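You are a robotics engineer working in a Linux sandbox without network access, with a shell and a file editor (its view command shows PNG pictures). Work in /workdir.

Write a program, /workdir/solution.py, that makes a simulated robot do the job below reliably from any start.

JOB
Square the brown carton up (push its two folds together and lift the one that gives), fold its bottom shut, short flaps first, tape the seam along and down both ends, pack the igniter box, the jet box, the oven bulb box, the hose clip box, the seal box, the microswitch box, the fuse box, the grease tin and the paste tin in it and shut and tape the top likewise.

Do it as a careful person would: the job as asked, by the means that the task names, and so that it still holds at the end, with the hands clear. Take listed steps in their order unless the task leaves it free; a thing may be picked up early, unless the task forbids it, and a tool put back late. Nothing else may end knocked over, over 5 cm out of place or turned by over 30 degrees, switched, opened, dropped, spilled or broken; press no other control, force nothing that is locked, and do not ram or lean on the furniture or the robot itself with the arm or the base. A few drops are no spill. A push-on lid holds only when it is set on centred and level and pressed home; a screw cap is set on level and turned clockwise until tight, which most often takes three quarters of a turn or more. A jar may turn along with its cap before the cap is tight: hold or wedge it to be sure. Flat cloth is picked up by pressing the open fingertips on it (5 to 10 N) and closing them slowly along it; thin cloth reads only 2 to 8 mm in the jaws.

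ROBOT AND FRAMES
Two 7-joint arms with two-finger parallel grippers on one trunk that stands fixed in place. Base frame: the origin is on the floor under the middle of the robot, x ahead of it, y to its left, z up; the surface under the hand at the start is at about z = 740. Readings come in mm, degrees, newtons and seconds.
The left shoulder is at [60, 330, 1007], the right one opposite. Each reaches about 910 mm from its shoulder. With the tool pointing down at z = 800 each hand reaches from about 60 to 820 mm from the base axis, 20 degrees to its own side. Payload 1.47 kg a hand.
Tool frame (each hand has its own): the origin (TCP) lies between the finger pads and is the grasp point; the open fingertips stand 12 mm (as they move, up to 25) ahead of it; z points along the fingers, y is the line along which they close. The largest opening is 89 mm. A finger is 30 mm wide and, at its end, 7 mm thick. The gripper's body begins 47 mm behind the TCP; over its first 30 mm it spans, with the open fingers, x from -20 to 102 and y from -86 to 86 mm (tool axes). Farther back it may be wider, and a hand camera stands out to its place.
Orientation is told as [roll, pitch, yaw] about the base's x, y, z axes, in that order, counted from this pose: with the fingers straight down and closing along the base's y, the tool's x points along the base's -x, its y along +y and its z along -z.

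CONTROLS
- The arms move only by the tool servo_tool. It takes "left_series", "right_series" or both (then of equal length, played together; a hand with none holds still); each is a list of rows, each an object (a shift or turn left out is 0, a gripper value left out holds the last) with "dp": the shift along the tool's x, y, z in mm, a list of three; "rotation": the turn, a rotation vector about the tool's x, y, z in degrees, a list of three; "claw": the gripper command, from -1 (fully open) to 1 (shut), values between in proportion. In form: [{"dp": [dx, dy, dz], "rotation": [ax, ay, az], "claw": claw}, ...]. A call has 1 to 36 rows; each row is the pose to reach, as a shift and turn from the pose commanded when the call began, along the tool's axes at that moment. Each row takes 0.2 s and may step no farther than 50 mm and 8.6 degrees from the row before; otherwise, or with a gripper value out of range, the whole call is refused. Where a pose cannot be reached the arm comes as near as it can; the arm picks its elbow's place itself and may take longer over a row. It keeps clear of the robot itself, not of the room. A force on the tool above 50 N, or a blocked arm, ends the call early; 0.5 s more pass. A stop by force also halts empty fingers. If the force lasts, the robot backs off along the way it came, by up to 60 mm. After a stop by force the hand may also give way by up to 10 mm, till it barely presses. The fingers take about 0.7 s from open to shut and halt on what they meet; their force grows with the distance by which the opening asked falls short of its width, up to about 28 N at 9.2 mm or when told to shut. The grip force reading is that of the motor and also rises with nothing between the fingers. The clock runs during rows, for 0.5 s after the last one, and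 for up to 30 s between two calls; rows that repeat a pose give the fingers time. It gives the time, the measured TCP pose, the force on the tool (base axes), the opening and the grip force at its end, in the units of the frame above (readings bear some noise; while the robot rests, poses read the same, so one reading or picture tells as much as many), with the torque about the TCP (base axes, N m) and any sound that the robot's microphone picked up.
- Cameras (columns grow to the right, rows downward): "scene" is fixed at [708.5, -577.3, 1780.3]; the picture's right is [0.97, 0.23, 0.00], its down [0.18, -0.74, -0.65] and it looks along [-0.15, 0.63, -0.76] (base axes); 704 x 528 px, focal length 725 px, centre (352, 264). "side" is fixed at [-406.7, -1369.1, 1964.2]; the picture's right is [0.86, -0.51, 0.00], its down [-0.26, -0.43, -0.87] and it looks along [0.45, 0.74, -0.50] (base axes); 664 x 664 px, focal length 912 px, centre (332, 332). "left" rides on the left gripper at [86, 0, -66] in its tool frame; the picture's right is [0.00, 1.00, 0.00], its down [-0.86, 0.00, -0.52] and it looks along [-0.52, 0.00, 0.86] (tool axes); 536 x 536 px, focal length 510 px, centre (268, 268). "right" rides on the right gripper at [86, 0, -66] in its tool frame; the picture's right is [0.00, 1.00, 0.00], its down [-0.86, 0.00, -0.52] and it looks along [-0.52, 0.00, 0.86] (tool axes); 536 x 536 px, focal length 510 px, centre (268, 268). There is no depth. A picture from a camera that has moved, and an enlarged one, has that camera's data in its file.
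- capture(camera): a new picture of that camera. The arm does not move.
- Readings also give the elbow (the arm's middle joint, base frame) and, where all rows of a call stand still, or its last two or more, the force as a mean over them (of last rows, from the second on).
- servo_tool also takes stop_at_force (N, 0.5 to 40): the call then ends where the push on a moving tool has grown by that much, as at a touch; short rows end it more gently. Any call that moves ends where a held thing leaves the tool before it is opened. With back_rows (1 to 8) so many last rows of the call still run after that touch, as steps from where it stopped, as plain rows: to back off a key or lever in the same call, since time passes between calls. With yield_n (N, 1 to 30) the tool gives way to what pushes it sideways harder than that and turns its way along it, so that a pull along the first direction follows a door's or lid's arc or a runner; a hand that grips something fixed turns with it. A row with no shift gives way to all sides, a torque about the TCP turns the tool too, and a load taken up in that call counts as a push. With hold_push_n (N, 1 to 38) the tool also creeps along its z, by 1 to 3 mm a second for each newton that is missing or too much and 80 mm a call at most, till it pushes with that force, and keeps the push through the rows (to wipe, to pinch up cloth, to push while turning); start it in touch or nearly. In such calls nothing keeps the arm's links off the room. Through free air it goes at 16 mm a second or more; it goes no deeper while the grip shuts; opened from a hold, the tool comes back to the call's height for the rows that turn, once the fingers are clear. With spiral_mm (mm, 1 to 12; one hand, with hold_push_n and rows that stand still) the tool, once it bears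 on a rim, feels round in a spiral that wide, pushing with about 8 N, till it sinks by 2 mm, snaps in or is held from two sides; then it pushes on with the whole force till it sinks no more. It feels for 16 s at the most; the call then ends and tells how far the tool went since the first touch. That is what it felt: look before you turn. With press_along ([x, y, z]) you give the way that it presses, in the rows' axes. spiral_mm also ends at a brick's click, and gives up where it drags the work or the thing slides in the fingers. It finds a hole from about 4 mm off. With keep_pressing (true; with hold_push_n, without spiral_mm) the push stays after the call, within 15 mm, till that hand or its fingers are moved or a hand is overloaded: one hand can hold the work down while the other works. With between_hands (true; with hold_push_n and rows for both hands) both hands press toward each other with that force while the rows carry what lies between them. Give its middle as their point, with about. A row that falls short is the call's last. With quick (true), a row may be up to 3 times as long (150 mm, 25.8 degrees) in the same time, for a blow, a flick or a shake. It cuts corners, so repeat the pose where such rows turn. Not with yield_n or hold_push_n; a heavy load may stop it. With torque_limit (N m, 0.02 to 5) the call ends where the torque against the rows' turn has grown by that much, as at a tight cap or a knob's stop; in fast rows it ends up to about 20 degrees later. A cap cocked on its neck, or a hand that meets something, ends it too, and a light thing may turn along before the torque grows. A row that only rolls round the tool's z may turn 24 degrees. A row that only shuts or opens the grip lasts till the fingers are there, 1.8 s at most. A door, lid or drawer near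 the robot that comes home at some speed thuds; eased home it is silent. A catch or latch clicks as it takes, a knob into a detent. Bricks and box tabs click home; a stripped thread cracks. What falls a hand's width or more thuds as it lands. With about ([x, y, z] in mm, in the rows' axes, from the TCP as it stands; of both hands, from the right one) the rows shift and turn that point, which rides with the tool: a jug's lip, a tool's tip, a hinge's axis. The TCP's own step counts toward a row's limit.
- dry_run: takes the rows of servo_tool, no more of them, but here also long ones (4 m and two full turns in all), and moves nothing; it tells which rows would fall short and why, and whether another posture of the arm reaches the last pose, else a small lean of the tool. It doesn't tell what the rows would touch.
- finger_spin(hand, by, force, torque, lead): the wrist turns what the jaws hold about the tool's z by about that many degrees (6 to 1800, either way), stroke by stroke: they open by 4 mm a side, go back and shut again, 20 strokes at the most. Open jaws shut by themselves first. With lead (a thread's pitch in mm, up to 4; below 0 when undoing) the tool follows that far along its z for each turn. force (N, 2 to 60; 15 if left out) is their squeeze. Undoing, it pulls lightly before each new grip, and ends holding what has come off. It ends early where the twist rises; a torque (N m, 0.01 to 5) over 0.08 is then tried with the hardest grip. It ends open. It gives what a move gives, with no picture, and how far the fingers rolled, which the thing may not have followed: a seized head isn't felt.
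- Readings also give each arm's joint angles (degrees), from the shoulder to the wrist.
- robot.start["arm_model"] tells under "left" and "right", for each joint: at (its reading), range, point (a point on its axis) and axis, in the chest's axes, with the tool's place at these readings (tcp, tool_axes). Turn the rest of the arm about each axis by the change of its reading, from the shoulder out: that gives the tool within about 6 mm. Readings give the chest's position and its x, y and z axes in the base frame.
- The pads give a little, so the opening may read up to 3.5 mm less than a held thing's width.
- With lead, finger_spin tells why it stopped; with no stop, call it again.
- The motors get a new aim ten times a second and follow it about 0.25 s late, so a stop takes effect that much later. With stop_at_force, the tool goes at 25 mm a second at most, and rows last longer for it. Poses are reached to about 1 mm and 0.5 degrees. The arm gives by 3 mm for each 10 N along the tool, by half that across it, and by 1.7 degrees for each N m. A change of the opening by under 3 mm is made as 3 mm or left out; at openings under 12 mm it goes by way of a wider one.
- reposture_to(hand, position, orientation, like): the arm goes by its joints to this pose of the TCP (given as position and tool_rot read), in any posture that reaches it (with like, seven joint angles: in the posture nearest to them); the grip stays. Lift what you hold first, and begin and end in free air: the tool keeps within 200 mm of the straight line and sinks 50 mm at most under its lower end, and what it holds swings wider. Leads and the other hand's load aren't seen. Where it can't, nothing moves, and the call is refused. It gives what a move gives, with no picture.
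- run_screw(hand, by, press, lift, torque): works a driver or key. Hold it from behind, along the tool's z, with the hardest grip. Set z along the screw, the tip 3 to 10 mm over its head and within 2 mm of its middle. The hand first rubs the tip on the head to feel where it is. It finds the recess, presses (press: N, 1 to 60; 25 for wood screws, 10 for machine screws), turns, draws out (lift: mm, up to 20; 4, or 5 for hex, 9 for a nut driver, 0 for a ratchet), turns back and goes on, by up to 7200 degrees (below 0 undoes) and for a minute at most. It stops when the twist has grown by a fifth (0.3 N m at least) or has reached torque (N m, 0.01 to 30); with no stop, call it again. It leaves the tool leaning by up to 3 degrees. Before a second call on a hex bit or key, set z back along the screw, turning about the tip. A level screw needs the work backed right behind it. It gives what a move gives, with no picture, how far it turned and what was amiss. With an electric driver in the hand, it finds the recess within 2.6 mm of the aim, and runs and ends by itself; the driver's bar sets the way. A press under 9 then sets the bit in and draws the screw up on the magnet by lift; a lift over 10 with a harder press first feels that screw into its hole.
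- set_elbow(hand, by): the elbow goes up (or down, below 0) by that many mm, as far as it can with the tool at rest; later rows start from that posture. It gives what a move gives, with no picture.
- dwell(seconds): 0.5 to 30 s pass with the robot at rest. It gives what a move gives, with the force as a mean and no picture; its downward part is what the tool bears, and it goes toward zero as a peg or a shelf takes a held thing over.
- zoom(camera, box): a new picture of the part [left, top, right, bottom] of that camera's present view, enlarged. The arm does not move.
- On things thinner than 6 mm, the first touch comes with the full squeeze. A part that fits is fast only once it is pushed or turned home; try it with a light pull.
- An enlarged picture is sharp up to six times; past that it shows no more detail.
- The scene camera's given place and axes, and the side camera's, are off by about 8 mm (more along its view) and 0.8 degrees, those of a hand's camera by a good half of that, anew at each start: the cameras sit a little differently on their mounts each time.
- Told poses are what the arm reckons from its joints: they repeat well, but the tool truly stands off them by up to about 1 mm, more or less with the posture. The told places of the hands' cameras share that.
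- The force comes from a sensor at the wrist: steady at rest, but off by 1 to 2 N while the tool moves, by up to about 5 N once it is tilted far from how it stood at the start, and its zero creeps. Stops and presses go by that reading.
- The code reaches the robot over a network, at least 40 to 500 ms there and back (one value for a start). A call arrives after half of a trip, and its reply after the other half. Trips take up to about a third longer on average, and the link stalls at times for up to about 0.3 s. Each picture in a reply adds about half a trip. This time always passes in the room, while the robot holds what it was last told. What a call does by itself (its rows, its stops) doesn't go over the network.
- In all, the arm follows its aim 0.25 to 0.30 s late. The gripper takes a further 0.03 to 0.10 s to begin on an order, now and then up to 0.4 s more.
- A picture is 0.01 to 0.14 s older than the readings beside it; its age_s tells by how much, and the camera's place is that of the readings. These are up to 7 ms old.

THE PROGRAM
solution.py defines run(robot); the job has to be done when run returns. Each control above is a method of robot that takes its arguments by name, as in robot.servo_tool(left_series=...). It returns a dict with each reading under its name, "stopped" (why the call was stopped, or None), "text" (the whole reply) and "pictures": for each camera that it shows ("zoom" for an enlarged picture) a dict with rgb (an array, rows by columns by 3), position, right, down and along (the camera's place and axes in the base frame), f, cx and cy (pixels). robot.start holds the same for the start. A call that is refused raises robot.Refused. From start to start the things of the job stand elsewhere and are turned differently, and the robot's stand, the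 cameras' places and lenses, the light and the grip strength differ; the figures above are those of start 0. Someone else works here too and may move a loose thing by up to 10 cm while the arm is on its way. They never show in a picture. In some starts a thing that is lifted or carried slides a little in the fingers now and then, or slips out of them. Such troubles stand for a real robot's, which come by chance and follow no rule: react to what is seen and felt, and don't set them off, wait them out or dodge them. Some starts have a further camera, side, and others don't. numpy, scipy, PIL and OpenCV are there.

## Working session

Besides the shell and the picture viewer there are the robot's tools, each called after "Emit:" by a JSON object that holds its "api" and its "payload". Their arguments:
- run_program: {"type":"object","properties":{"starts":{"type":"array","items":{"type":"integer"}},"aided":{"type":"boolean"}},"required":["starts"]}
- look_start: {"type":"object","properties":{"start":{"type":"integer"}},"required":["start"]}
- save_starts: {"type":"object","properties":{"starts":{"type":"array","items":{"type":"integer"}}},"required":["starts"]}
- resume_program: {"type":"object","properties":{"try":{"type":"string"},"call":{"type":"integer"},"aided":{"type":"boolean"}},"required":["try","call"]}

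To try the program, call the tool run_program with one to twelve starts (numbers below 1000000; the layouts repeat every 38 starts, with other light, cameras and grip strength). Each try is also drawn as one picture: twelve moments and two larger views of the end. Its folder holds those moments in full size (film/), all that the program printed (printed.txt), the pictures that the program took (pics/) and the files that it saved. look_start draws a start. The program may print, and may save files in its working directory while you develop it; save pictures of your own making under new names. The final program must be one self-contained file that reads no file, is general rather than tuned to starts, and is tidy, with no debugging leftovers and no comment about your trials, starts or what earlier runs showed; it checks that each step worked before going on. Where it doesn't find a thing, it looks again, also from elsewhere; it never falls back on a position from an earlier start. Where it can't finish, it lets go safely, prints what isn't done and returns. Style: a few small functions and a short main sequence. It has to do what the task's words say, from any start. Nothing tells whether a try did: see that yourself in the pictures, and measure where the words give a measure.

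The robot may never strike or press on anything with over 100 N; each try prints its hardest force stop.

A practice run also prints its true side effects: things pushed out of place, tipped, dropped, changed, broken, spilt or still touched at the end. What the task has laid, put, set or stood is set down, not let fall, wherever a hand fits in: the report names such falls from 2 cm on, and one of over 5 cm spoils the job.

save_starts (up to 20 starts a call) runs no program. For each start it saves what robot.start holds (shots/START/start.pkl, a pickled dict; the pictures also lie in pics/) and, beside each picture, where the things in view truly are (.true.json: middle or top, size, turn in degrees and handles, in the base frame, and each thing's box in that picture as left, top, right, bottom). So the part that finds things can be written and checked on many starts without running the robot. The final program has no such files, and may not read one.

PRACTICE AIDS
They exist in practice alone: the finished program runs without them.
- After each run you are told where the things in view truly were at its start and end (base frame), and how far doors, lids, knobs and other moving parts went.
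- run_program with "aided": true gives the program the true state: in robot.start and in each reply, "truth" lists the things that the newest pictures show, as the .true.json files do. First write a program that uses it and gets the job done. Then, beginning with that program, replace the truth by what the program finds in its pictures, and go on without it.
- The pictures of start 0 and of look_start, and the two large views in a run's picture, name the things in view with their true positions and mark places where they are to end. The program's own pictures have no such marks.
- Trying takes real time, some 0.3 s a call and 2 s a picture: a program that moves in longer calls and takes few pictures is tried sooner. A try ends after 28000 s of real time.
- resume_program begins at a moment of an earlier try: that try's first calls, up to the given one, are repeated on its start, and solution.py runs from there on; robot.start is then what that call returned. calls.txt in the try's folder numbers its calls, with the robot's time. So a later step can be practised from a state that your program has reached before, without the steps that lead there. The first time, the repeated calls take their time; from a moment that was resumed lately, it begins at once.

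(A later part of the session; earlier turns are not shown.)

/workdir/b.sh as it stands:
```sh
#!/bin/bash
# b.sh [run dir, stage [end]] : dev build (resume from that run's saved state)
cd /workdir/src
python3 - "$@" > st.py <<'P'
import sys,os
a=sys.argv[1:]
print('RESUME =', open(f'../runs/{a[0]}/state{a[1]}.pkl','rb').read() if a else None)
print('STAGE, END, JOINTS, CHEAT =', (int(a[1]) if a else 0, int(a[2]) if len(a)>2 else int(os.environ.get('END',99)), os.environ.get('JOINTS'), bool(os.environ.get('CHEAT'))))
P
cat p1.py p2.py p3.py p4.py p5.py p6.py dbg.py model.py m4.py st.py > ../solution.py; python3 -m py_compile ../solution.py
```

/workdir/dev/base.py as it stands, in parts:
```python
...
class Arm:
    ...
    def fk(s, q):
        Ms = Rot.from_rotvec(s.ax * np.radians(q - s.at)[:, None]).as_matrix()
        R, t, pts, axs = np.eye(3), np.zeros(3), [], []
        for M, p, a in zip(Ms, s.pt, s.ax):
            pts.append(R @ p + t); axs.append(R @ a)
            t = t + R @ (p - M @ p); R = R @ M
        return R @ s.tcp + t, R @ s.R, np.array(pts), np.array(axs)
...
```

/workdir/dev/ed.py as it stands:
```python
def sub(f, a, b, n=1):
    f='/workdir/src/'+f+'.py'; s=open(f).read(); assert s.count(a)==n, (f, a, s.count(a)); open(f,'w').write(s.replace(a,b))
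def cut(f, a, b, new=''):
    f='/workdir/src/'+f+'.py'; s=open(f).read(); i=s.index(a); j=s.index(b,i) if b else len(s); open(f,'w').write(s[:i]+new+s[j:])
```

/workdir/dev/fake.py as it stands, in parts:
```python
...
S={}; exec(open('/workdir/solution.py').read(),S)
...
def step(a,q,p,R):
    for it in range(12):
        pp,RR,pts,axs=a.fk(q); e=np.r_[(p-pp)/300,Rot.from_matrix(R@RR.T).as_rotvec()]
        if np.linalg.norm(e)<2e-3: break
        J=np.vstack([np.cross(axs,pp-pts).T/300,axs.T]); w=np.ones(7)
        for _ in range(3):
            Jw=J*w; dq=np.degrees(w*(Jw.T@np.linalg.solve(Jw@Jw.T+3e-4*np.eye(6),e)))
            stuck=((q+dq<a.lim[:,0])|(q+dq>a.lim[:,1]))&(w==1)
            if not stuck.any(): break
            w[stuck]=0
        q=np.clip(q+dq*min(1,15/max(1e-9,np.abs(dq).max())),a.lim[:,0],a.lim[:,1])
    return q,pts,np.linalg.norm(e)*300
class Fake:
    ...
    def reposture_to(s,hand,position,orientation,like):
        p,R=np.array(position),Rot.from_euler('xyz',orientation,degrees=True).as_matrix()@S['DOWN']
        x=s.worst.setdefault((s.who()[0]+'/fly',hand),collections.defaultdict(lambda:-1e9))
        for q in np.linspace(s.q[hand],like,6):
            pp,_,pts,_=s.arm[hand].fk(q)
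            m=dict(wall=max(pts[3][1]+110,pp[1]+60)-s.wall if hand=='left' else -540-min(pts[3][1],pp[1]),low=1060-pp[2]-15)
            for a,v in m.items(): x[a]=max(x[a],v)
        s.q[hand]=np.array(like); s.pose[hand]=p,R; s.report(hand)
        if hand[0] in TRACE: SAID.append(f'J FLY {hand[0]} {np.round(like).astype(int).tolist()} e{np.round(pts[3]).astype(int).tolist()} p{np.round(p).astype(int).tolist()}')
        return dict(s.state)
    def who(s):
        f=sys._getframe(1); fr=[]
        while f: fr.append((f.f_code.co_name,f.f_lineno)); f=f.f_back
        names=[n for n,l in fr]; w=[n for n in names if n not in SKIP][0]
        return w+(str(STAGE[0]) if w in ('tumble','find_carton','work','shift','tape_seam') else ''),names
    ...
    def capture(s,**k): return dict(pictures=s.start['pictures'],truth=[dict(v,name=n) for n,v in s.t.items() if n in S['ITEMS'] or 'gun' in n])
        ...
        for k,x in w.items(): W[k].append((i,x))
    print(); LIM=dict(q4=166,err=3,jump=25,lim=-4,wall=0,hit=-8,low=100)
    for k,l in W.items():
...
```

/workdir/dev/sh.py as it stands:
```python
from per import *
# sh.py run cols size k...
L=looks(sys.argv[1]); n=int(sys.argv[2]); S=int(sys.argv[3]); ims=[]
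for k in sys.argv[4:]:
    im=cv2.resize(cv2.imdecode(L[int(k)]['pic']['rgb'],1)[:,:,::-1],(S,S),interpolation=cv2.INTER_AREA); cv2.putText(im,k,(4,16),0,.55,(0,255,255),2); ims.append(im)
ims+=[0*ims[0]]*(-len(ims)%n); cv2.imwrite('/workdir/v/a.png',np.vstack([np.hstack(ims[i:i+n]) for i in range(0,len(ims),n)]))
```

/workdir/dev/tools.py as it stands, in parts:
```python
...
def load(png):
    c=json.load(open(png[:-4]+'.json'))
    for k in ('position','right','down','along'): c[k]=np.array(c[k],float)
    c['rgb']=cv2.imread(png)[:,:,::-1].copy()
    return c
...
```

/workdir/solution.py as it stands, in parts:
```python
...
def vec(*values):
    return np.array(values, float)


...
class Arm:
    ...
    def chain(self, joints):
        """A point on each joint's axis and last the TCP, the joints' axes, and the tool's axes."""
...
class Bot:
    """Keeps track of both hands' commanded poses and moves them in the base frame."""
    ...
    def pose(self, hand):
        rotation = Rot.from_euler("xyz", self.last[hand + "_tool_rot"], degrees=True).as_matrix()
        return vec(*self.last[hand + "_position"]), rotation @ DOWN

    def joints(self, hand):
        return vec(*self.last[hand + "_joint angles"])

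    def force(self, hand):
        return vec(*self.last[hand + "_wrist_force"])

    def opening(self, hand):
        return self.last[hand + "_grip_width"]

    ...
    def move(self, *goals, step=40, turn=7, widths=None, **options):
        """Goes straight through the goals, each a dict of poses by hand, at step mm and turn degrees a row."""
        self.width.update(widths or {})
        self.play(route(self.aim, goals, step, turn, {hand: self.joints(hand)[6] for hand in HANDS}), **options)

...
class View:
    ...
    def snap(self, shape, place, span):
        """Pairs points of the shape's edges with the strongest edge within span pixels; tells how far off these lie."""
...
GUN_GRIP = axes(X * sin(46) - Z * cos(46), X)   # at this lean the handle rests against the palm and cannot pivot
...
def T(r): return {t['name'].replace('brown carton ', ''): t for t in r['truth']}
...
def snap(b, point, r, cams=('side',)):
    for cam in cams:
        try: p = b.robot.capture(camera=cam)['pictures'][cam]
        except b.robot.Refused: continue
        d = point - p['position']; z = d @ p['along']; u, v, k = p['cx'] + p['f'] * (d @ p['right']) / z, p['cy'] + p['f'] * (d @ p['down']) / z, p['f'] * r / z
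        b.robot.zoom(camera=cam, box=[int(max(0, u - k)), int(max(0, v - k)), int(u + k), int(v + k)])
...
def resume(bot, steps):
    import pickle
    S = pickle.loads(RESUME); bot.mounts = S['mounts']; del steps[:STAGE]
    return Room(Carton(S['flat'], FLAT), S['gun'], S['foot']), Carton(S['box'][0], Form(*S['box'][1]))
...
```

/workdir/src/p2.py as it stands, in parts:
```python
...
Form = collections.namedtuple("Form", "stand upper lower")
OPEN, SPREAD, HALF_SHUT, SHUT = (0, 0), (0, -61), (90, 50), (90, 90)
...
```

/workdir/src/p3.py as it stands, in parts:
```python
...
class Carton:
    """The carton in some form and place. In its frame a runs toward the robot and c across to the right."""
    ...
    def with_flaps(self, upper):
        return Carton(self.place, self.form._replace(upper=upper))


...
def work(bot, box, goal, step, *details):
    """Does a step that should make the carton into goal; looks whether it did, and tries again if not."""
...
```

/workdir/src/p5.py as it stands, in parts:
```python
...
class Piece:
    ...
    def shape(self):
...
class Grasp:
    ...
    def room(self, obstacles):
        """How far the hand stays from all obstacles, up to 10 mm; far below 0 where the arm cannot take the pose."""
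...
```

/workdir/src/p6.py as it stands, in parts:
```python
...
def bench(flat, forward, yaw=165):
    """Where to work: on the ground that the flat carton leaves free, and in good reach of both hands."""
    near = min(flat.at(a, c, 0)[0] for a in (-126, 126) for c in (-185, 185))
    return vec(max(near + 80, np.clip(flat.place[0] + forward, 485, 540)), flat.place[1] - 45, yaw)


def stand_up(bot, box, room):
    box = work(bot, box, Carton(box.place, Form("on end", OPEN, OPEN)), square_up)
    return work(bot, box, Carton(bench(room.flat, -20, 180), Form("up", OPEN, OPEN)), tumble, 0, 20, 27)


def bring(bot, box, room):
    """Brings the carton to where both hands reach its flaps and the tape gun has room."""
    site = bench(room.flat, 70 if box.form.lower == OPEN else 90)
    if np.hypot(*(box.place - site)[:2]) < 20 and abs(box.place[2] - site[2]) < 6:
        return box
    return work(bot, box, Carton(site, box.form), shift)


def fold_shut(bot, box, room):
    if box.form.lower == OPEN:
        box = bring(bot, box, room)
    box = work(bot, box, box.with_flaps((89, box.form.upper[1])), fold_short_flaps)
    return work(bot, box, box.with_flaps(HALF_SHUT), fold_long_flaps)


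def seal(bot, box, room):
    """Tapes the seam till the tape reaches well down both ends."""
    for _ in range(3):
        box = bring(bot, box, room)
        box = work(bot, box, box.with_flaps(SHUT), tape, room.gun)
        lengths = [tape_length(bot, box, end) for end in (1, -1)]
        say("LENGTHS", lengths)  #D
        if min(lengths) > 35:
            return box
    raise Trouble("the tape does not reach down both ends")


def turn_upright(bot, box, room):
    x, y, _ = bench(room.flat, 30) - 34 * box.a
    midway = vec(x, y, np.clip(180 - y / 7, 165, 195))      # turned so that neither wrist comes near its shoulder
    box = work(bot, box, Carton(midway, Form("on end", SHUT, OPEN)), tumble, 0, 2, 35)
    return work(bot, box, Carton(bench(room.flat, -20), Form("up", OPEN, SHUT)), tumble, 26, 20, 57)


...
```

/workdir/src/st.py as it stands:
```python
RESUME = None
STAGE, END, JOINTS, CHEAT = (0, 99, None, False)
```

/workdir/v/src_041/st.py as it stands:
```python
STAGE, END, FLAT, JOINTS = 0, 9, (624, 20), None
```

```bash
cd /workdir/dev && OMP_NUM_THREADS=1 python3 fake.py 33 20 l >/dev/null; grep -E -B1 "tumble3|strain" ../v/fake.txt | cut -c1-130 | awk '!/FLY/ || 1' | grep -v "^--" | head -34
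```

```text
33 J FLY l [22, -5, 4, 128, 107, 22, -12] e[85, 316, 1303] p[567, 55, 1045]
33 J tumble3 l [22, -5, 4, 128, 107, 22, -12] e[85, 316, 1303] p[568, 55, 1045] err 0
33 J tumble3 l [21, 15, 1, 130, 136, 37, -49] e[178, 283, 1276] p[568, 55, 872] err 0
33 J tumble3 l [24, 16, 3, 129, 143, 34, -52] e[179, 273, 1274] p[558, 20, 872] err 0
33 J tumble3 l [19, 34, 0, 92, 45, 69, 106] e[255, 264, 1222] p[559, 12, 875] err 0
33 J tumble3 l [19, 35, 0, 92, 45, 68, 105] e[260, 262, 1217] p[559, 12, 860] err 0
33 J tumble3 l [17, 33, -1, 95, 45, 69, 103] e[254, 270, 1224] p[554, 36, 860] err 0
33 J tumble3 l [16, 23, -2, 81, 41, 88, 118] e[217, 286, 1256] p[554, 36, 1045] err 1
33 J find_carton3 l [24, 24, 0, 50, 2, 97, 88] e[212, 262, 1254] p[594, 81, 1194] err 0
33 3 strain left 82 [ 22.  -3.  25. 147.  39. -37.  81.]
33 J FLY l [22, -3, 25, 147, 39, -37, 81] e[83, 297, 1302] p[514, 40, 1045]
33 J tumble3 l [22, -3, 25, 147, 39, -37, 81] e[83, 297, 1302] p[514, 40, 1045] err 1
33 J tumble3 l [23, 33, 21, 145, 23, -69, 91] e[237, 236, 1227] p[514, 40, 877] err 1
33 J tumble3 l [26, 35, 22, 139, 28, -67, 88] e[238, 219, 1219] p[522, 5, 877] err 1
33 J tumble3 l [-10, 69, 60, 62, -17, 84, 116] e[347, 336, 1087] p[587, 13, 840] err 1
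33 J tumble3 l [-10, 70, 59, 62, -18, 83, 116] e[348, 336, 1081] p[587, 13, 825] err 1
33 J tumble3 l [-12, 70, 59, 62, -18, 84, 114] e[347, 347, 1083] p[593, 36, 825] err 1
33 J tumble3 l [-12, 56, 66, 50, -11, 99, 123] e[318, 335, 1155] p[591, 37, 1045] err 1
20 J FLY l [13, -2, 4, 126, 103, 30, -14] e[102, 316, 1301] p[605, 103, 1045]
20 J tumble3 l [13, -2, 4, 126, 103, 30, -14] e[102, 316, 1301] p[605, 103, 1045] err 0
20 J tumble3 l [12, 18, 3, 127, 128, 41, -47] e[198, 299, 1269] p[605, 103, 872] err 0
20 J tumble3 l [15, 19, 5, 127, 134, 38, -50] e[197, 289, 1268] p[596, 68, 872] err 0
20 J tumble3 l [13, 43, -1, 75, 39, 80, 102] e[292, 276, 1185] p[608, 61, 875] err 0
20 J tumble3 l [13, 44, -1, 76, 39, 79, 101] e[295, 275, 1181] p[608, 61, 860] err 0
20 J tumble3 l [12, 43, -2, 78, 39, 80, 99] e[293, 283, 1187] p[606, 85, 860] err 0
20 J tumble3 l [10, 37, -1, 59, 38, 100, 113] e[276, 294, 1209] p[606, 85, 1045] err 1
20 J find_carton3 l [19, 21, 0, 55, 2, 94, 89] e[205, 281, 1262] p[612, 132, 1193] err 0
20 3 strain left 47 [-37.   7.  62. 148.  -1. -47.  93.]
20 J FLY l [-37, 7, 62, 148, -1, -47, 93] e[134, 328, 1295] p[567, 94, 1045]
20 3 strain right 47 [104. -50. -83. 148.   7. -31.  43.]
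20 J tumble3 l [-37, 7, 62, 148, -1, -47, 93] e[134, 328, 1295] p[567, 94, 1045] err 1
20 J tumble3 l [-16, 48, 43, 142, -2, -74, 67] e[305, 361, 1172] p[567, 94, 876] err 1
20 J tumble3 l [-10, 50, 44, 138, 3, -74, 65] e[312, 338, 1165] p[570, 58, 876] err 1
20 J tumble3 l [-11, 61, 46, 65, -7, 78, 103] e[335, 345, 1119] p[624, 61, 840] err 1
```

```bash
cd /workdir/dev && python3 - <<'E'
from ed import *
sub('p6','''Carton(bench(room.flat, -20), Form("up", OPEN, SHUT))''','''Carton(bench(room.flat, -20, 175), Form("up", OPEN, SHUT))''')
sub('p6','''    if box.form.lower == OPEN:
        box = bring(bot, box, room)
''','''    box = bring(bot, box, room)
''')
sub('p6','''        box = bring(bot, box, room)
        box = work(bot, box, box.with_flaps(SHUT), tape, room.gun)''','''        box = work(bot, box, box.with_flaps(SHUT), tape, room.gun)''')
sub('p6','''    for _ in range(3):
        box = work(bot, box, box.with_flaps(SHUT)''','''    for _ in range(3):
        box = bring(bot, box, room)
        box = work(bot, box, box.with_flaps(SHUT)''')
E
cd /workdir && ./b.sh && cd dev && OMP_NUM_THREADS=1 python3 fake.py | grep -E "tumble3|shift|fold|carton|square|pack|carry|spread"; grep -E "CARTON|TROUBLE|Stopped|poor|room -" ../v/fake.txt | tr '\n' ';'
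```

```text
fold_short_flaps l  lim[1] -3@10
tumble3 l  jump[7] 37@13,30@24,30@3
tumble3 r  q4[3] 168@33,167@19,167@13 jump[14] 74@16,70@7,58@9 lim[1] -1@9 hit[1] -6@21
pack/fly l  wall[1] 1@6
pack l  wall[2] 2@6,1@8
carry l  wall[2] 5@6,3@8
6 4 oven bulb box side 270 lean 32 play 13 room -26;12 4 poor free place -10.572985194538177;13 4 hose clip box side 270 lean 44 play 8 room -0;
```

```bash
cd /workdir/dev && python3 - <<'E'
from ed import *
s=open('../src/p6.py').read()
i=s.index('def bring'); j=s.index('def fold_shut'); b=s[i:j]; s=s[:i]+s[j:]
s=s.replace('def stand_up',b+'def stand_up')
s=s.replace('''def fold_shut(bot, box, room):
    box = bring(bot, box, room)
''','''def fold_shut(bot, box, _):
''')
s=s.replace('''    return work(bot, box, Carton(bench(room.flat, -20, 180), Form("up", OPEN, OPEN)), tumble, 0, 20, 27)
''','''    box = work(bot, box, Carton(bench(room.flat, -20, 180), Form("up", OPEN, OPEN)), tumble, 0, 20, 27)
    return bring(bot, box, room)
''')
open('../src/p6.py','w').write(s)
E
cd /workdir && ./b.sh && cd dev && OMP_NUM_THREADS=1 python3 fake.py 10 27 11 13 8 20 | grep -E "shift|fold"
```

```text
fold_short_flaps l  lim[1] -3@10
```

Emit:
{"api": "run_program", "payload": {"starts": [27,10,13,8], "aided": true}}

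```text
start 27: the program ran to its end; ended at 1229 s after 652 calls; force stops 0; side effects: none; picture: runs/046_start27/film.png
truly, at the start (base frame, mm): brown carton middle [469.0, 228.0, 742.0], turned -85.0 degrees; igniter box middle [525.0, 425.0, 758.0], turned 139.0 degrees; brown carton inside top [424.0, 224.0, 818.0], turned -85.0 degrees; jet box middle [411.0, 525.0, 754.0], turned -14.0 degrees; oven bulb box middle [437.0, 411.0, 757.0], turned -71.0 degrees; hose clip box middle [712.0, 266.0, 756.0], turned 137.0 degrees; seal box middle [664.0, 343.0, 753.0], turned 167.0 degrees; microswitch box middle [609.0, 461.0, 755.0], turned 143.0 degrees; fuse box middle [711.0, 510.0, 752.0], turned 90.0 degrees; grease tin middle [801.0, 484.0, 756.0], turned 150.0 degrees; paste tin middle [729.0, 441.0, 756.0], turned 85.0 degrees; brown carton back bottom flap middle [395.0, 71.0, 751.0], turned to 0.0 degrees (shut 90.0, open 0.0); brown carton right bottom flap middle [402.0, 36.0, 744.0], turned to -0.0 degrees (shut 90.0, open 0.0); brown carton back wall middle [483.0, 79.0, 751.0], turned to 178.0 degrees (shut 90.0, open 0.0); brown carton right wall middle [486.0, 44.0, 744.0], turned to 2.0 degrees (shut 90.0, open 0.0); brown carton front bottom flap middle [380.0, 220.0, 742.0], turned to 0.0 degrees (shut 90.0, open 0.0)
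truly, at the end (base frame, mm): brown carton middle [566.0, 182.0, 792.0], turned -15.0 degrees; fuse box middle [552.0, 232.0, 752.0], turned 165.0 degrees; brown carton left top flap middle [478.0, 127.0, 839.0], turned to 90.9 degrees (shut 90.0, open 0.0); brown carton front top flap middle [556.0, 145.0, 843.0], turned to 90.3 degrees (shut 90.0, open 0.0); brown carton left wall middle [441.0, 136.0, 792.0], turned to 87.9 degrees (shut 90.0, open 0.0); brown carton back top flap middle [541.0, 69.0, 843.0], turned to 90.3 degrees (shut 90.0, open 0.0); brown carton right top flap middle [620.0, 87.0, 839.0], turned to 90.1 degrees (shut 90.0, open 0.0); checked tea towel middle [655.0, -330.0, 761.0], its own corners [[512.0, -330.0, 741.0], [668.0, -394.0, 741.0], [753.0, -265.0, 741.0], [618.0, -287.0, 744.0]], 22% lying open; brown carton back wall middle [532.0, 32.0, 792.0], turned to 92.1 degrees (shut 90.0, open 0.0); red tape gun middle [541.0, -98.0, 769.0], turned -11.0 degrees; brown carton right wall middle [657.0, 78.0, 792.0], turned to 87.9 degrees (shut 90.0, open 0.0); brown carton back bottom flap middle [541.0, 69.0, 742.0], turned to 90.0 degrees (shut 90.0, open 0.0)
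truly, parts that move: brown carton back bottom flap turns from 90 (shut) to 0 (open) degrees: 0 at the start, 0 to 90.3 on the way, 90 at the end; brown carton right bottom flap turns from 90 (shut) to 0 (open) degrees: -0 at the start, -0 to 149.5 on the way, 89.7 at the end; brown carton back wall turns from 90 (shut) to 0 (open) degrees: 178 at the start, 46.5 to 178 on the way, 92.1 at the end; brown carton right wall turns from 90 (shut) to 0 (open) degrees: 2 at the start, 2 to 133.5 on the way, 87.9 at the end; brown carton front bottom flap turns from 90 (shut) to 0 (open) degrees: 0 at the start, 0 to 90.3 on the way, 90 at the end; brown carton left bottom flap turns from 90 (shut) to 0 (open) degrees: 0 at the start, 0 to 149.8 on the way, 89.7 at the end; brown carton left wall turns from 90 (shut) to 0 (open) degrees: 2 at the start, 2 to 133.5 on the way, 87.9 at the end; brown carton left top flap turns from 90 (shut) to 0 (open) degrees: 0 at the start, 0 to 152.2 on the way, 90.9 at the end

start 10: the program ran to its end; ended at 1303 s after 591 calls; force stops 0; side effects: none; picture: runs/046_start10/film.png
truly, at the start (base frame, mm): brown carton middle [475.0, 241.0, 742.0], turned -56.0 degrees; igniter box middle [373.0, 541.0, 758.0], turned 139.0 degrees; brown carton inside top [438.0, 216.0, 818.0], turned -56.0 degrees; jet box middle [661.0, 504.0, 754.0], turned 71.0 degrees; oven bulb box middle [477.0, 520.0, 757.0], turned -101.0 degrees; hose clip box middle [437.0, 449.0, 756.0], turned 121.0 degrees; seal box middle [740.0, 272.0, 753.0], turned -63.0 degrees; microswitch box middle [643.0, 428.0, 755.0], turned 9.0 degrees; fuse box middle [555.0, 469.0, 752.0], turned 72.0 degrees; grease tin middle [657.0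, 334.0, 756.0], turned 117.0 degrees; paste tin middle [782.0, 442.0, 756.0], turned -151.0 degrees; brown carton back bottom flap middle [484.0, 67.0, 751.0], turned to 0.0 degrees (shut 90.0, open 0.0); brown carton left top flap middle [526.0, 317.0, 748.0], turned to 0.0 degrees (shut 90.0, open 0.0); brown carton left wall middle [456.0, 270.0, 748.0], turned to 2.0 degrees (shut 90.0, open 0.0); brown carton front bottom flap middle [401.0, 191.0, 742.0], turned to 0.0 degrees (shut 90.0, open 0.0); brown carton back wall middle [558.0, 116.0, 751.0], turned to 178.0 degrees (shut 90.0, open 0.0)
truly, at the end (base frame, mm): brown carton middle [563.0, 205.0, 792.0], turned -15.0 degrees; brown carton left top flap middle [475.0, 151.0, 839.0], turned to 90.1 degrees (shut 90.0, open 0.0); brown carton front top flap middle [553.0, 168.0, 843.0], turned to 90.3 degrees (shut 90.0, open 0.0); brown carton left wall middle [437.0, 159.0, 792.0], turned to 88.2 degrees (shut 90.0, open 0.0); brown carton back top flap middle [538.0, 93.0, 843.0], turned to 90.3 degrees (shut 90.0, open 0.0); brown carton right top flap middle [616.0, 110.0, 839.0], turned to 90.0 degrees (shut 90.0, open 0.0); checked tea towel middle [655.0, -330.0, 761.0], its own corners [[511.0, -330.0, 741.0], [667.0, -394.0, 741.0], [753.0, -266.0, 741.0], [618.0, -287.0, 744.0]], 22% lying open; brown carton back wall middle [528.0, 56.0, 792.0], turned to 91.8 degrees (shut 90.0, open 0.0); brown carton right wall middle [653.0, 101.0, 792.0], turned to 88.2 degrees (shut 90.0, open 0.0); brown carton back bottom flap middle [538.0, 93.0, 742.0], turned to 90.0 degrees (shut 90.0, open 0.0); red tape gun middle [572.0, -93.0, 769.0], turned 9.0 degrees
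truly, parts that move: brown carton back bottom flap turns from 90 (shut) to 0 (open) degrees: 0 at the start, 0 to 90.3 on the way, 90 at the end; brown carton left top flap turns from 90 (shut) to 0 (open) degrees: 0 at the start, 0 to 150.6 on the way, 90.1 at the end; brown carton left wall turns from 90 (shut) to 0 (open) degrees: 2 at the start, 2 to 133.7 on the way, 88.2 at the end; brown carton front bottom flap turns from 90 (shut) to 0 (open) degrees: 0 at the start, 0 to 90.3 on the way, 90 at the end; brown carton back wall turns from 90 (shut) to 0 (open) degrees: 178 at the start, 46.3 to 178 on the way, 91.8 at the end; brown carton front top flap turns from 90 (shut) to 0 (open) degrees: 0 at the start, -104.6 to 90.3 on the way, 90.3 at the end; brown carton left bottom flap turns from 90 (shut) to 0 (open) degrees: 0 at the start, 0 to 148.9 on the way, 89.7 at the end; brown carton back top flap turns from 90 (shut) to 0 (open) degrees: 0 at the start, -104 to 90.3 on the way, 90.3 at the end

start 13: the program ran to its end; ended at 766 s after 360 calls; force stops 0; side effects: none; picture: runs/046_start13/film.png
truly, at the start (base frame, mm): brown carton middle [514.0, 51.0, 742.0], turned -73.0 degrees; igniter box middle [411.0, 352.0, 758.0], turned -129.0 degrees; brown carton inside top [472.0, 37.0, 818.0], turned -73.0 degrees; jet box middle [683.0, 301.0, 754.0], turned 154.0 degrees; oven bulb box middle [495.0, 399.0, 757.0], turned 70.0 degrees; hose clip box middle [808.0, 221.0, 756.0], turned 70.0 degrees; seal box middle [508.0, 315.0, 753.0], turned -11.0 degrees; microswitch box middle [609.0, 356.0, 755.0], turned 170.0 degrees; fuse box middle [534.0, 242.0, 752.0], turned -79.0 degrees; grease tin middle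 [662.0, 215.0, 756.0], turned 41.0 degrees; paste tin middle [829.0, 327.0, 756.0], turned 125.0 degrees; brown carton back bottom flap middle [474.0, -119.0, 751.0], turned to 0.0 degrees (shut 90.0, open 0.0); brown carton back wall middle [559.0, -92.0, 751.0], turned to 178.0 degrees (shut 90.0, open 0.0); brown carton right bottom flap middle [489.0, -151.0, 744.0], turned to -0.0 degrees (shut 90.0, open 0.0); brown carton front bottom flap middle [430.0, 24.0, 742.0], turned to 0.0 degrees (shut 90.0, open 0.0); brown carton left bottom flap middle [423.0, 59.0, 748.0], turned to 0.0 degrees (shut 90.0, open 0.0)
truly, at the end (base frame, mm): brown carton middle [330.0, 97.0, 742.0], turned -42.0 degrees; igniter box middle [411.0, 352.0, 758.0], turned -129.0 degrees; jet box middle [683.0, 301.0, 754.0], turned 154.0 degrees; oven bulb box middle [495.0, 399.0, 757.0], turned 70.0 degrees; hose clip box middle [808.0, 221.0, 756.0], turned 70.0 degrees; seal box middle [508.0, 315.0, 753.0], turned -11.0 degrees; microswitch box middle [609.0, 356.0, 755.0], turned 170.0 degrees; fuse box middle [534.0, 242.0, 752.0], turned -79.0 degrees; grease tin middle [662.0, 215.0, 756.0], turned 41.0 degrees; paste tin middle [829.0, 327.0, 756.0], turned 125.0 degrees; brown carton back top flap middle [446.0, 113.0, 874.0], turned to 1.6 degrees (shut 90.0, open 0.0); brown carton left top flap middle [331.0, 209.0, 809.0], turned to 0.3 degrees (shut 90.0, open 0.0); brown carton back wall middle [387.0, 46.0, 875.0], turned to 120.5 degrees (shut 90.0, open 0.0); red tape gun middle [562.0, -295.0, 769.0], turned -11.0 degrees; brown carton left wall middle [275.0, 146.0, 809.0], turned to 59.5 degrees (shut 90.0, open 0.0); brown carton right top flap middle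 [499.0, 61.0, 807.0], turned to -1.0 degrees (shut 90.0, open 0.0)
truly, parts that move: brown carton back bottom flap turns from 90 (shut) to 0 (open) degrees: 0 at the start, 0 to 3 on the way, 1.5 at the end; brown carton back wall turns from 90 (shut) to 0 (open) degrees: 178 at the start, 67.7 to 178 on the way, 120.5 at the end; brown carton right bottom flap turns from 90 (shut) to 0 (open) degrees: -0 at the start, -0 to 0.8 on the way, 0.2 at the end; brown carton front bottom flap turns from 90 (shut) to 0 (open) degrees: 0 at the start, 0 to 0.2 on the way, 0.2 at the end; brown carton left bottom flap turns from 90 (shut) to 0 (open) degrees: 0 at the start, 0 to 1.5 on the way, 1.4 at the end; brown carton right wall turns from 90 (shut) to 0 (open) degrees: 2 at the start, 2 to 134.6 on the way, 59.5 at the end; brown carton left top flap turns from 90 (shut) to 0 (open) degrees: 0 at the start, 0 to 0.3 on the way, 0.3 at the end; brown carton left wall turns from 90 (shut) to 0 (open) degrees: 2 at the start, 2 to 134.6 on the way, 59.5 at the end
tumble: stopped in row 17 (left hand): the arm was blocked (hand on something outside); the commanded pose is now the measured one
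shift: something was in the hand's way
tape: the left hand did not meet the carton
tape: the left hand did not meet the carton
tape: the left hand did not meet the carton
Stopped, because the tape does not reach down both ends. Not done: tape its bottom, turn it upright, pack it, fold its top shut, tape its top

start 8: the program ran to its end; ended at 402 s after 206 calls; force stops 0; side effects: none; picture: runs/046_start8/film.png
truly, at the start (base frame, mm): brown carton middle [625.0, 150.0, 742.0], turned -89.0 degrees; igniter box middle [510.0, 376.0, 758.0], turned -47.0 degrees; brown carton inside top [580.0, 149.0, 818.0], turned -89.0 degrees; jet box middle [510.0, 297.0, 754.0], turned -86.0 degrees; oven bulb box middle [613.0, 376.0, 757.0], turned -161.0 degrees; hose clip box middle [698.0, 380.0, 756.0], turned 94.0 degrees; seal box middle [863.0, 378.0, 753.0], turned -11.0 degrees; microswitch box middle [691.0, 312.0, 755.0], turned 81.0 degrees; fuse box middle [825.0, 213.0, 752.0], turned -162.0 degrees; grease tin middle [778.0, 328.0, 756.0], turned -175.0 degrees; paste tin middle [824.0, 141.0, 756.0], turned -85.0 degrees; brown carton back bottom flap middle [539.0, -2.0, 751.0], turned to 0.0 degrees (shut 90.0, open 0.0); brown carton back wall middle [627.0, 0.0, 751.0], turned to 178.0 degrees (shut 90.0, open 0.0); brown carton back top flap middle [716.0, 2.0, 751.0], turned to 0.0 degrees (shut 90.0, open 0.0); red tape gun middle [684.0, -204.0, 769.0], turned 22.0 degrees; brown carton front bottom flap middle [536.0, 148.0, 742.0], turned to 0.0 degrees (shut 90.0, open 0.0)
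truly, at the end (base frame, mm): brown carton middle [591.0, 104.0, 866.0], turned 166.0 degrees; igniter box middle [510.0, 376.0, 758.0], turned -47.0 degrees; brown carton inside top [572.0, 30.0, 911.0], turned 166.0 degrees; jet box middle [510.0, 297.0, 754.0], turned -86.0 degrees; oven bulb box middle [613.0, 376.0, 757.0], turned -161.0 degrees; hose clip box middle [698.0, 380.0, 756.0], turned 94.0 degrees; seal box middle [863.0, 378.0, 753.0], turned -11.0 degrees; microswitch box middle [710.0, 289.0, 755.0], turned 79.0 degrees; fuse box middle [825.0, 213.0, 752.0], turned -162.0 degrees; grease tin middle [778.0, 328.0, 756.0], turned -175.0 degrees; paste tin middle [824.0, 141.0, 756.0], turned -85.0 degrees; brown carton front bottom flap middle [584.0, 75.0, 940.0], turned to 53.1 degrees (shut 90.0, open 0.0); brown carton right bottom flap middle [499.0, 48.0, 913.0], turned to 89.6 degrees (shut 90.0, open 0.0); brown carton right wall middle [462.0, 58.0, 866.0], turned to 88.4 degrees (shut 90.0, open 0.0); brown carton back bottom flap middle [557.0, -14.0, 940.0], turned to 53.1 degrees (shut 90.0, open 0.0); brown carton back wall middle [550.0, -44.0, 866.0], turned to 91.6 degrees (shut 90.0, open 0.0)
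truly, parts that move: brown carton back bottom flap turns from 90 (shut) to 0 (open) degrees: 0 at the start, 0 to 90.3 on the way, 53.1 at the end; brown carton back wall turns from 90 (shut) to 0 (open) degrees: 178 at the start, 46 to 178 on the way, 91.6 at the end; brown carton back top flap turns from 90 (shut) to 0 (open) degrees: 0 at the start, 0 to 0.3 on the way, 0.2 at the end; brown carton front bottom flap turns from 90 (shut) to 0 (open) degrees: 0 at the start, 0 to 90.3 on the way, 53.1 at the end; brown carton left bottom flap turns from 90 (shut) to 0 (open) degrees: 0 at the start, 0 to 149.7 on the way, 89.4 at the end; brown carton left wall turns from 90 (shut) to 0 (open) degrees: 2 at the start, 2 to 134 on the way, 88.4 at the end; brown carton right wall turns from 90 (shut) to 0 (open) degrees: 2 at the start, 2 to 134 on the way, 88.4 at the end; brown carton right bottom flap turns from 90 (shut) to 0 (open) degrees: -0 at the start, -0 to 149.9 on the way, 89.6 at the end
tape: the tape gun was not found
tape: the tape gun was not found
tape: the tape gun was not found
Stopped, because the carton did not take the form that it should have. Not done: tape its bottom, turn it upright, pack it, fold its top shut, tape its top
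```

```bash
cd /workdir && python3 dev/sum.py 046
```

```text
===== 046_start10
0:see 6 carton ((0, 0), (0, 0)) 0.61 err -1.3 -0.4 -0.8 | 0:see 6 close 0.61 vs 0.59 | 2:grip 27.6 | 2:LEN 66 57 | 3:#519 STOP  15, 0]/0 -15, 1]/0 (497, 208, 792, -6, 90) stopped in row 3 (right hand): the held thing left the tool; the commanded pose is now the measured one | 3:see 19 carton ((0, 0), (90, 90)) 0.61 err 3.1 -2.1 0.4 | 5:rest right_t=86 | 6:see 48 close 0.85 vs 0.84 | 6:see 50 tape gun  1.04 err 3.4 2.6 -3.1 | 6:LEN 89 89
last stage 6 
===== 046_start13
0:see 4 carton ((0, 0), (0, 0)) 0.79 err -9.6 24.1 1.1 | 0:#104 STOP back_wall=95 -18, 78]/47 -44, 76]/48 (510, 29, 926, -162, 85) the left forearm leant on something, up to 16 N stops so far: 1 stopped in row 17 (left hand): the arm was blocked (hand on something outside); the commanded  | 0:#104 TROUBLE stopped in row 17 (left hand): the arm was blocked (hand on something outside); the commanded pose is now the measured one back_wall=95 (510, 29, 926, -162, 85) the left forearm leant on something, up to 16 N stops so | 0:#106 STOP left_wall=83 back_wall=97 5, 14]/0 -6, 14]/0 (446, 17, 874, -148, 83) the left forearm leant on something, up to 41 N hardest press of base, trunk or arm so far: 35 N stops so far: 2 stopped in row 4 (left hand): the arm | 0:see 5 carton ((0, 0), (0, 0)) 0.59 err -21.6 -79.6 -4.7 | 0:see 6 carton ((0, 0), (0, 0)) 0.65 err -15.6 -43.6 -4.3 | 0:strain right 70 [- | 0:#139 TROUBLE something was in the hand's way left_wall=81 back_wall=99 (439, -3, 852, -106, 81) hardest press of base, trunk or arm so far: 35 N stops so far: 2 stopped in row 13 (left hand): the force on the tool changed by as mu | 0:see 7 carton ((0, 0), (0, 0)) 0.56 err 12.3 -24.1 1.7 | 0:see 7 close 0.56 vs 0.60 | 0:see 8 carton ((0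, 0), (0, 0)) 0.61 err -7.3 2.4 18.4 | 0:see 8 close 0.61 vs 0.63 | 1:see 9 carton ((89, 0), (0, 0)) 0.64 err -22.1 -19.0 -87.5 | 1:see 9 close 0.64 vs 0.61 | 1:see 10 carton ((90, 50), (0, 0)) 0.82 err -14.6 -14.4 -89.6 | 2:see 11 carton ((90, 50), (0, 0)) 0.65 err 17.0 -7.6 -63.7 | 2:see 11 close 0.65 vs 0.69 | 2:grip 24.6 | 2:#344 TROUBLE the left hand did not meet the carton back_wall=125 left_wall=55 (387, 67, 742, -57, 0) hardest press of base, trunk or arm so far: 35 N stops so far: 2 | 2:#375 TROUBLE the left hand did not meet the carton left_wall=60 (386, 67, 742, -57, 0) hardest press of base, trunk or arm so far: 35 N stops so far: 2 | 2:see 16 carton ((90, 90), (0, 0)) 0.81 err -9.0 -13.9 -89.1 | 2:see 16 close 0.81 vs 0.78 | 2:LEN 10 10 | 2:see 19 close 0.65 vs 0.63 | 2:grip 24.6 | 2:#523 TROUBLE the left hand did not meet the carton back_b=3 back_wall=123 right_wall=57  hardest press of base, trunk or arm so far: 35 N stops so far: 2 | 2:#555 TROUBLE the left hand did not meet the carton left_wall=60 back_wall=120  hardest press of base, trunk or arm so far: 35 N stops so far: 2 | 2:see 24 carton ((90, 90), (0, 0)) 0.73 err 2.1 30.6 -0.8 | 2:see 24 close 0.73 vs 0.73 | 2:LEN 10 10 | 2:strain left 50 [-1 | 2:see 27 carton ((90, 90), (0, 0)) 0.62 err 49.0 -93.1 -40.2 | 2:see 27 close 0.62 vs 0.65 | 2:grip 24.8 | 2:#682 TROUBLE the left hand did not meet the carton back_wall=120 right_wall=60  hardest press of base, trunk or arm so far: 35 N stops so far: 2 | 2:#683 STOP back_wall=120 right_wall=60 -7, 22]/0 3, 15]/0  hardest press of base, trunk or arm so far: 35 N stops so far: 3 stopped in row 5 (left hand): the arm was blocked (arm near the other arm); the commanded pose is now the m | 2:#717 TROUBLE the left hand did not meet the carton back_wall=120 left_wall=60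  hardest press of base, trunk or arm so far: 35 N stops so far: 3 | 2:see 32 carton ((90, 90), (0, 0)) 0.73 err -0.8 22.9 -0.9 | 2:see 32 close 0.73 vs 0.73 | 2:LEN 10 10 | 2:#758 TROUBLE FINAL the tape does not reach down both ends back_wall=120 left_wall=60 (330, 97, 742, -42, 0) hardest press of base, trunk or arm so far: 35 N stops so far: 3
last stage 2 ing was in the hand's way
tape: the left hand did not meet the carton
tape: the left hand did not meet the carton
tape: the left hand did not meet the carton
Stopped, because the tape does not reach down both ends. Not done: tape its bottom, turn it upright, pack it, fold its top shut, tape its top
===== 046_start27
0:#91 STOP  -13, 76]/48 -25, 75]/48 (475, 203, 935, 180, 92) stopped in row 16 (right hand): the held thing left the tool; the commanded pose is now the measured one | 0:#97 STOP  15, 0]/0 -15, 0]/0 (486, 186, 866, -180, 90) stopped in row 4 (left hand): the held thing left the tool; the commanded pose is now the measured one | 0:see 6 close 0.66 vs 0.66 | 2:grip 25.1 | 2:LEN 63 60 | 3:#415 STOP  14, 0]/0 -16, 0]/0 (558, 173, 854, -105, 92) stopped in row 4 (right hand): the held thing left the tool; the commanded pose is now the measured one | 3:#457 STOP  14, 1]/0 -14, 0]/0 (492, 185, 792, -5, 90) stopped in row 4 (left hand): the held thing left the tool; the commanded pose is now the measured one | 4:#530 STOP front_t=-61 0, 40]/0 (491, 185, 792, -5, 90) stopped in row 4 (left hand): the held thing left the tool; the commanded pose is now the measured one | 4:SLIPPED igniter box [525. 425. 824.] | 4:#667 STOP front_t=-61 4, 171]/12 (491, 185, 792, -5, 90) heard: thud stopped in row 10 (left hand): the held thing left the tool; the commanded pose is now the measured one | 4:SLIPPED hose clip box [706.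 270. 992.] | 4:#700 STOP front_t=-61 21, 0]/71 (491, 185, 792, -5, 90) heard: thud stopped in row 11 (left hand): the held thing left the tool; the commanded pose is now the measured one | 4:SLIPPED hose clip box [572. 345. 990.] | 4:#818 STOP front_t=-61 -280, 177]/4 (491, 185, 792, -5, 90) heard: thud stopped in row 25 (left hand): the held thing left the tool; the commanded pose is now the measured one | 4:SLIPPED fuse box [527. 230. 990.] | 4:in fuse box [ -57. -129.    0.] (10, -47) 0 | 5:rest right_t=87 | 6:see 58 close 0.89 vs 0.89 | 6:LEN 89 89
last stage 6 
===== 046_start8
0:see 6 carton ((0, 0), (0, 0)) 0.60 err 4.4 -0.6 0.6 | 0:see 6 close 0.6 vs 0.60 | 2:grip 27.6 | 2:#278 TROUBLE stopped (right hand): the held thing left the tool; the commanded pose is now the measured one back_b=85 front_b=87 (601, 101, 866, 165, 90) heard: thud stopped (right hand): the held thing left the tool; the commande | 2:#279 STOP back_b=53 front_b=53 4, 32]/0 (591, 104, 866, 166, 90) stopped in row 4 (left hand): the held thing left the tool; the commanded pose is now the measured one | 2:see 12 tape gun  0.43 err -62.0 0.5 27.9 | 2:see 13 tape gun  0.39 err -178.8 -22.7 -7.4 | 2:see 14 tape gun  0.69 [ 803. -296.   24.] | 2:see 15 tape gun  0.57 [ 795. -315.   21.] | 2:#309 TROUBLE the tape gun was not found front_b=53 back_b=53 (591, 104, 866, 166, 90) | 2:see 16 close 0.76 vs 0.89 | 2:see 17 tape gun  0.43 err -55.1 16.4 30.9 | 2:see 18 tape gun  0.44 err -180.5 -22.3 -6.9 | 2:see 19 tape gun  0.69 [ 799. -319.   31.] | 2:see 20 tape gun  0.57 [ 791. -315.   21.] | 2:#345 TROUBLE the tape gun was not found front_b=53 back_b=53 (591, 104, 866, 166, 90) | 2:see 21 close 0.76 vs 0.91 | 2:see 22 tape gun  0.41 err -63.3 -1.0 27.3 | 2:see 23 tape gun  0.38 err -179.3 -22.8 -7.4 |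 2:see 24 tape gun  0.68 [ 799. -319.   32.] | 2:see 25 tape gun  0.57 [ 791. -315.   21.] | 2:#380 TROUBLE the tape gun was not found front_b=53 back_b=53 (591, 104, 866, 166, 90) | 2:see 26 close 0.76 vs 0.90 | 2:#391 TROUBLE FINAL the carton did not take the form that it should have front_b=53 back_b=53 (591, 104, 866, 166, 90)
last stage 2 tape: the tape gun was not found
tape: the tape gun was not found
tape: the tape gun was not found
Stopped, because the carton did not take the form that it should have. Not done: tape its bottom, turn it upright, pack it, fold its top shut, tape its top
```

```bash
cd /workdir && grep -n -A8 "gun 2" runs/046_start8/log.txt | cut -c1-200 | head -12; grep -n "" runs/046_start8/calls.txt | awk -F: '$1>95 && $1<128' | grep -E "repos|t ?= ?27|27[0-9]\." | cut -c1-260 | tail -6; cd dev && python3 sh.py 046_start8 4 400 11 12 14 15
```

```text
32:#253 gun 22.1 27.6 F 0,-0,0 | 0,1,2  (600, 102, 866, 165, 90)
33-#272 held F -2,2,17 | 1,1,-2  ERR-l[2, -2, 13]/1 (600, 102, 866, 165, 90)
34-#278 SOUND F -3,2,8 | 1,-1,2 back_b=85 front_b=87 ERR-l[1, -3, 17]/1 ERR-r[-5, -12, 75]/72 (601, 101, 866, 165, 90) heard: thud stopped (right hand): the held thing left the tool; the commanded pos
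35-#278 TROUBLE stopped (right hand): the held thing left the tool; the commanded pose is now the measured one F -3,2,8 | 1,-1,2 back_b=85 front_b=87 (601, 101, 866, 165, 90) heard: thud stopped (righ
36-#279 STOP F -0,0,-0 | 1,-1,2 back_b=53 front_b=53 ERR-l[-13, 4, 32]/0 (591, 104, 866, 166, 90) stopped in row 4 (left hand): the held thing left the tool; the commanded pose is now the measured one
37-   see 12 tape gun  0.43 err -62.0 0.5 27.9
38-   see 13 tape gun  0.39 err -178.8 -22.7 -7.4
39-   see 14 tape gun  0.69 [ 803. -296.   24.]
40-   see 15 tape gun  0.57 [ 795. -315.   21.]
118:118 271.2 s servo_tool
119:119 272.2 s servo_tool
120:120 275.0 s reposture_to
121:121 277.8 s reposture_to
122:122 279.4 s servo_tool
127:127 287.1 s reposture_to
```

View /workdir/v/a.png

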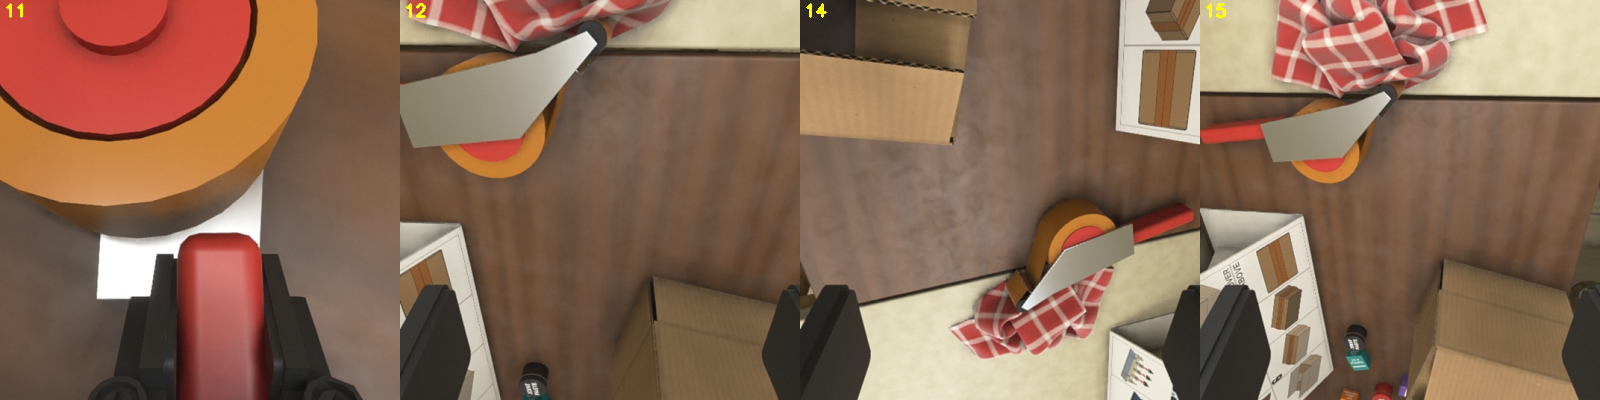

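```bash
cd /workdir/dev && python3 - <<'E'
s=open('fake.py').read()
s=s.replace("            pp,_,pts,_=s.arm[hand].fk(q)\n","            pp,RR,pts,_=s.arm[hand].fk(q)\n")
s=s.replace("            for a,v in m.items(): x[a]=max(x[a],v)\n        s.q[hand]=np.array(like)","            if hand=='right' and s.who()[0][:7] in('tape_se','lay_gun'): m['inv']=-100*(RR@S['GUN_GRIP'].T)[2,2]\n            for a,v in m.items(): x[a]=max(x[a],v)\n        s.q[hand]=np.array(like)")
s=s.replace("LIM=dict(q4=166,","LIM=dict(inv=20,q4=166,")
open('fake.py','w').write(s)
E
OMP_NUM_THREADS=1 python3 fake.py 8 20 19 12 27 10 11 0 1 3 5 6 7 9| grep inv; OMP_NUM_THREADS=1 python3 fake.py 8 r >/dev/null; grep -B4 -m1 "tape_seam2 r" ../v/fake.txt | cut -c1-120; python3 - <<'E'
import pickle,numpy as np
f=open('../runs/046_start8/rec.pkl','rb')
while 1:
    try: r=pickle.load(f)
    except EOFError: break
    if r[0]=='right' and 255<r[7]<282: print(r[7],np.round(r[1]),np.round(r[4]),np.round(r[2][0]))
E
```

```text
tape_seam2/fly r  inv[1] 44@12
lay_gun/fly r  inv[2] 69@8,39@12 wall[1] 27@19 low[1] 124@27
tape_seam6/fly r  inv[2] 31@10,31@12
8 J take_gun r [28, 23, -18, 120, 124, 15, -127] e[209, -269, 1257] p[639, -242, 832] err 0
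8 J take_gun r [28, 2, -17, 128, 59, 9, -66] e[121, -314, 1298] p[639, -242, 990] err 0
8 J FLY r [11, 15, -3, 95, 48, 43, 19] e[185, -308, 1276] p[708, -147, 1082]
8 J FLY r [-5, 28, 10, 62, 38, 77, 104] e[244, -337, 1241] p[704, -162, 1156]
8 J tape_seam2 r [-5, 28, 10, 62, 38, 77, 104] e[244, -337, 1241] p[704, -162, 1156] err 0
255.5 [  16.   31.   -7.  116.  139.   16. -146.] [  14.   23.   -2.  118.  127.   10. -134.] [ 641. -240.  772.]
258.7 [  14.   23.   -2.  118.  127.   10. -134.] [ 11.   2.   1. 128.  57.   8. -63.] [ 641. -240.  832.]
281.2 [ -5.  29.  10.  60.  38.  78. 103.] [ -5.  29.  10.  61.  38.  77. 103.] [ 710. -165. 1160.]
```

```bash
cd /workdir && cat > dev/xp.sh <<'E'
#!/bin/bash
# xp.sh rundir stage file : library + an experiment's own run()
cd /workdir; ./b.sh $1 $2; cat $3 >> solution.py
E
chmod +x dev/xp.sh; cat > v/x1.py <<'E'

def run(robot):
    bot = Bot(robot); room, box = resume(bot, [])
    bot.carrying = 'right'
    def gun(tag):
        r = robot.capture(camera='right'); t = T(r).get('red tape gun'); p, R = bot.pose('right')
        print(tag, round(r['time_s'] if 'time_s' in r else 0), p.round(), (R @ GUN_GRIP.T)[2].round(2), t and ((vec(*t['centre']) - p) @ R @ GUN_GRIP.T).round(1), bot.opening('right'), bot.force('right'))
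    gun('start'); snap(bot, bot.pose('right')[0], 300, ('scene', 'side'))
    arm = bot.arms['right']; now = bot.joints('right')
    try:
        for q in np.linspace(now, vec(-5, 29, 10, 60, 38, 78, 103), 7)[1:]:
            pts, _, tool = arm.chain(q); bot.move(dict(right=(pts[7], tool)), turn=4); gun('on')
    except Trouble as e: print(e); gun('lost')
E
dev/xp.sh 046_start8 2 v/x1.py
```

```text
(no output)
```

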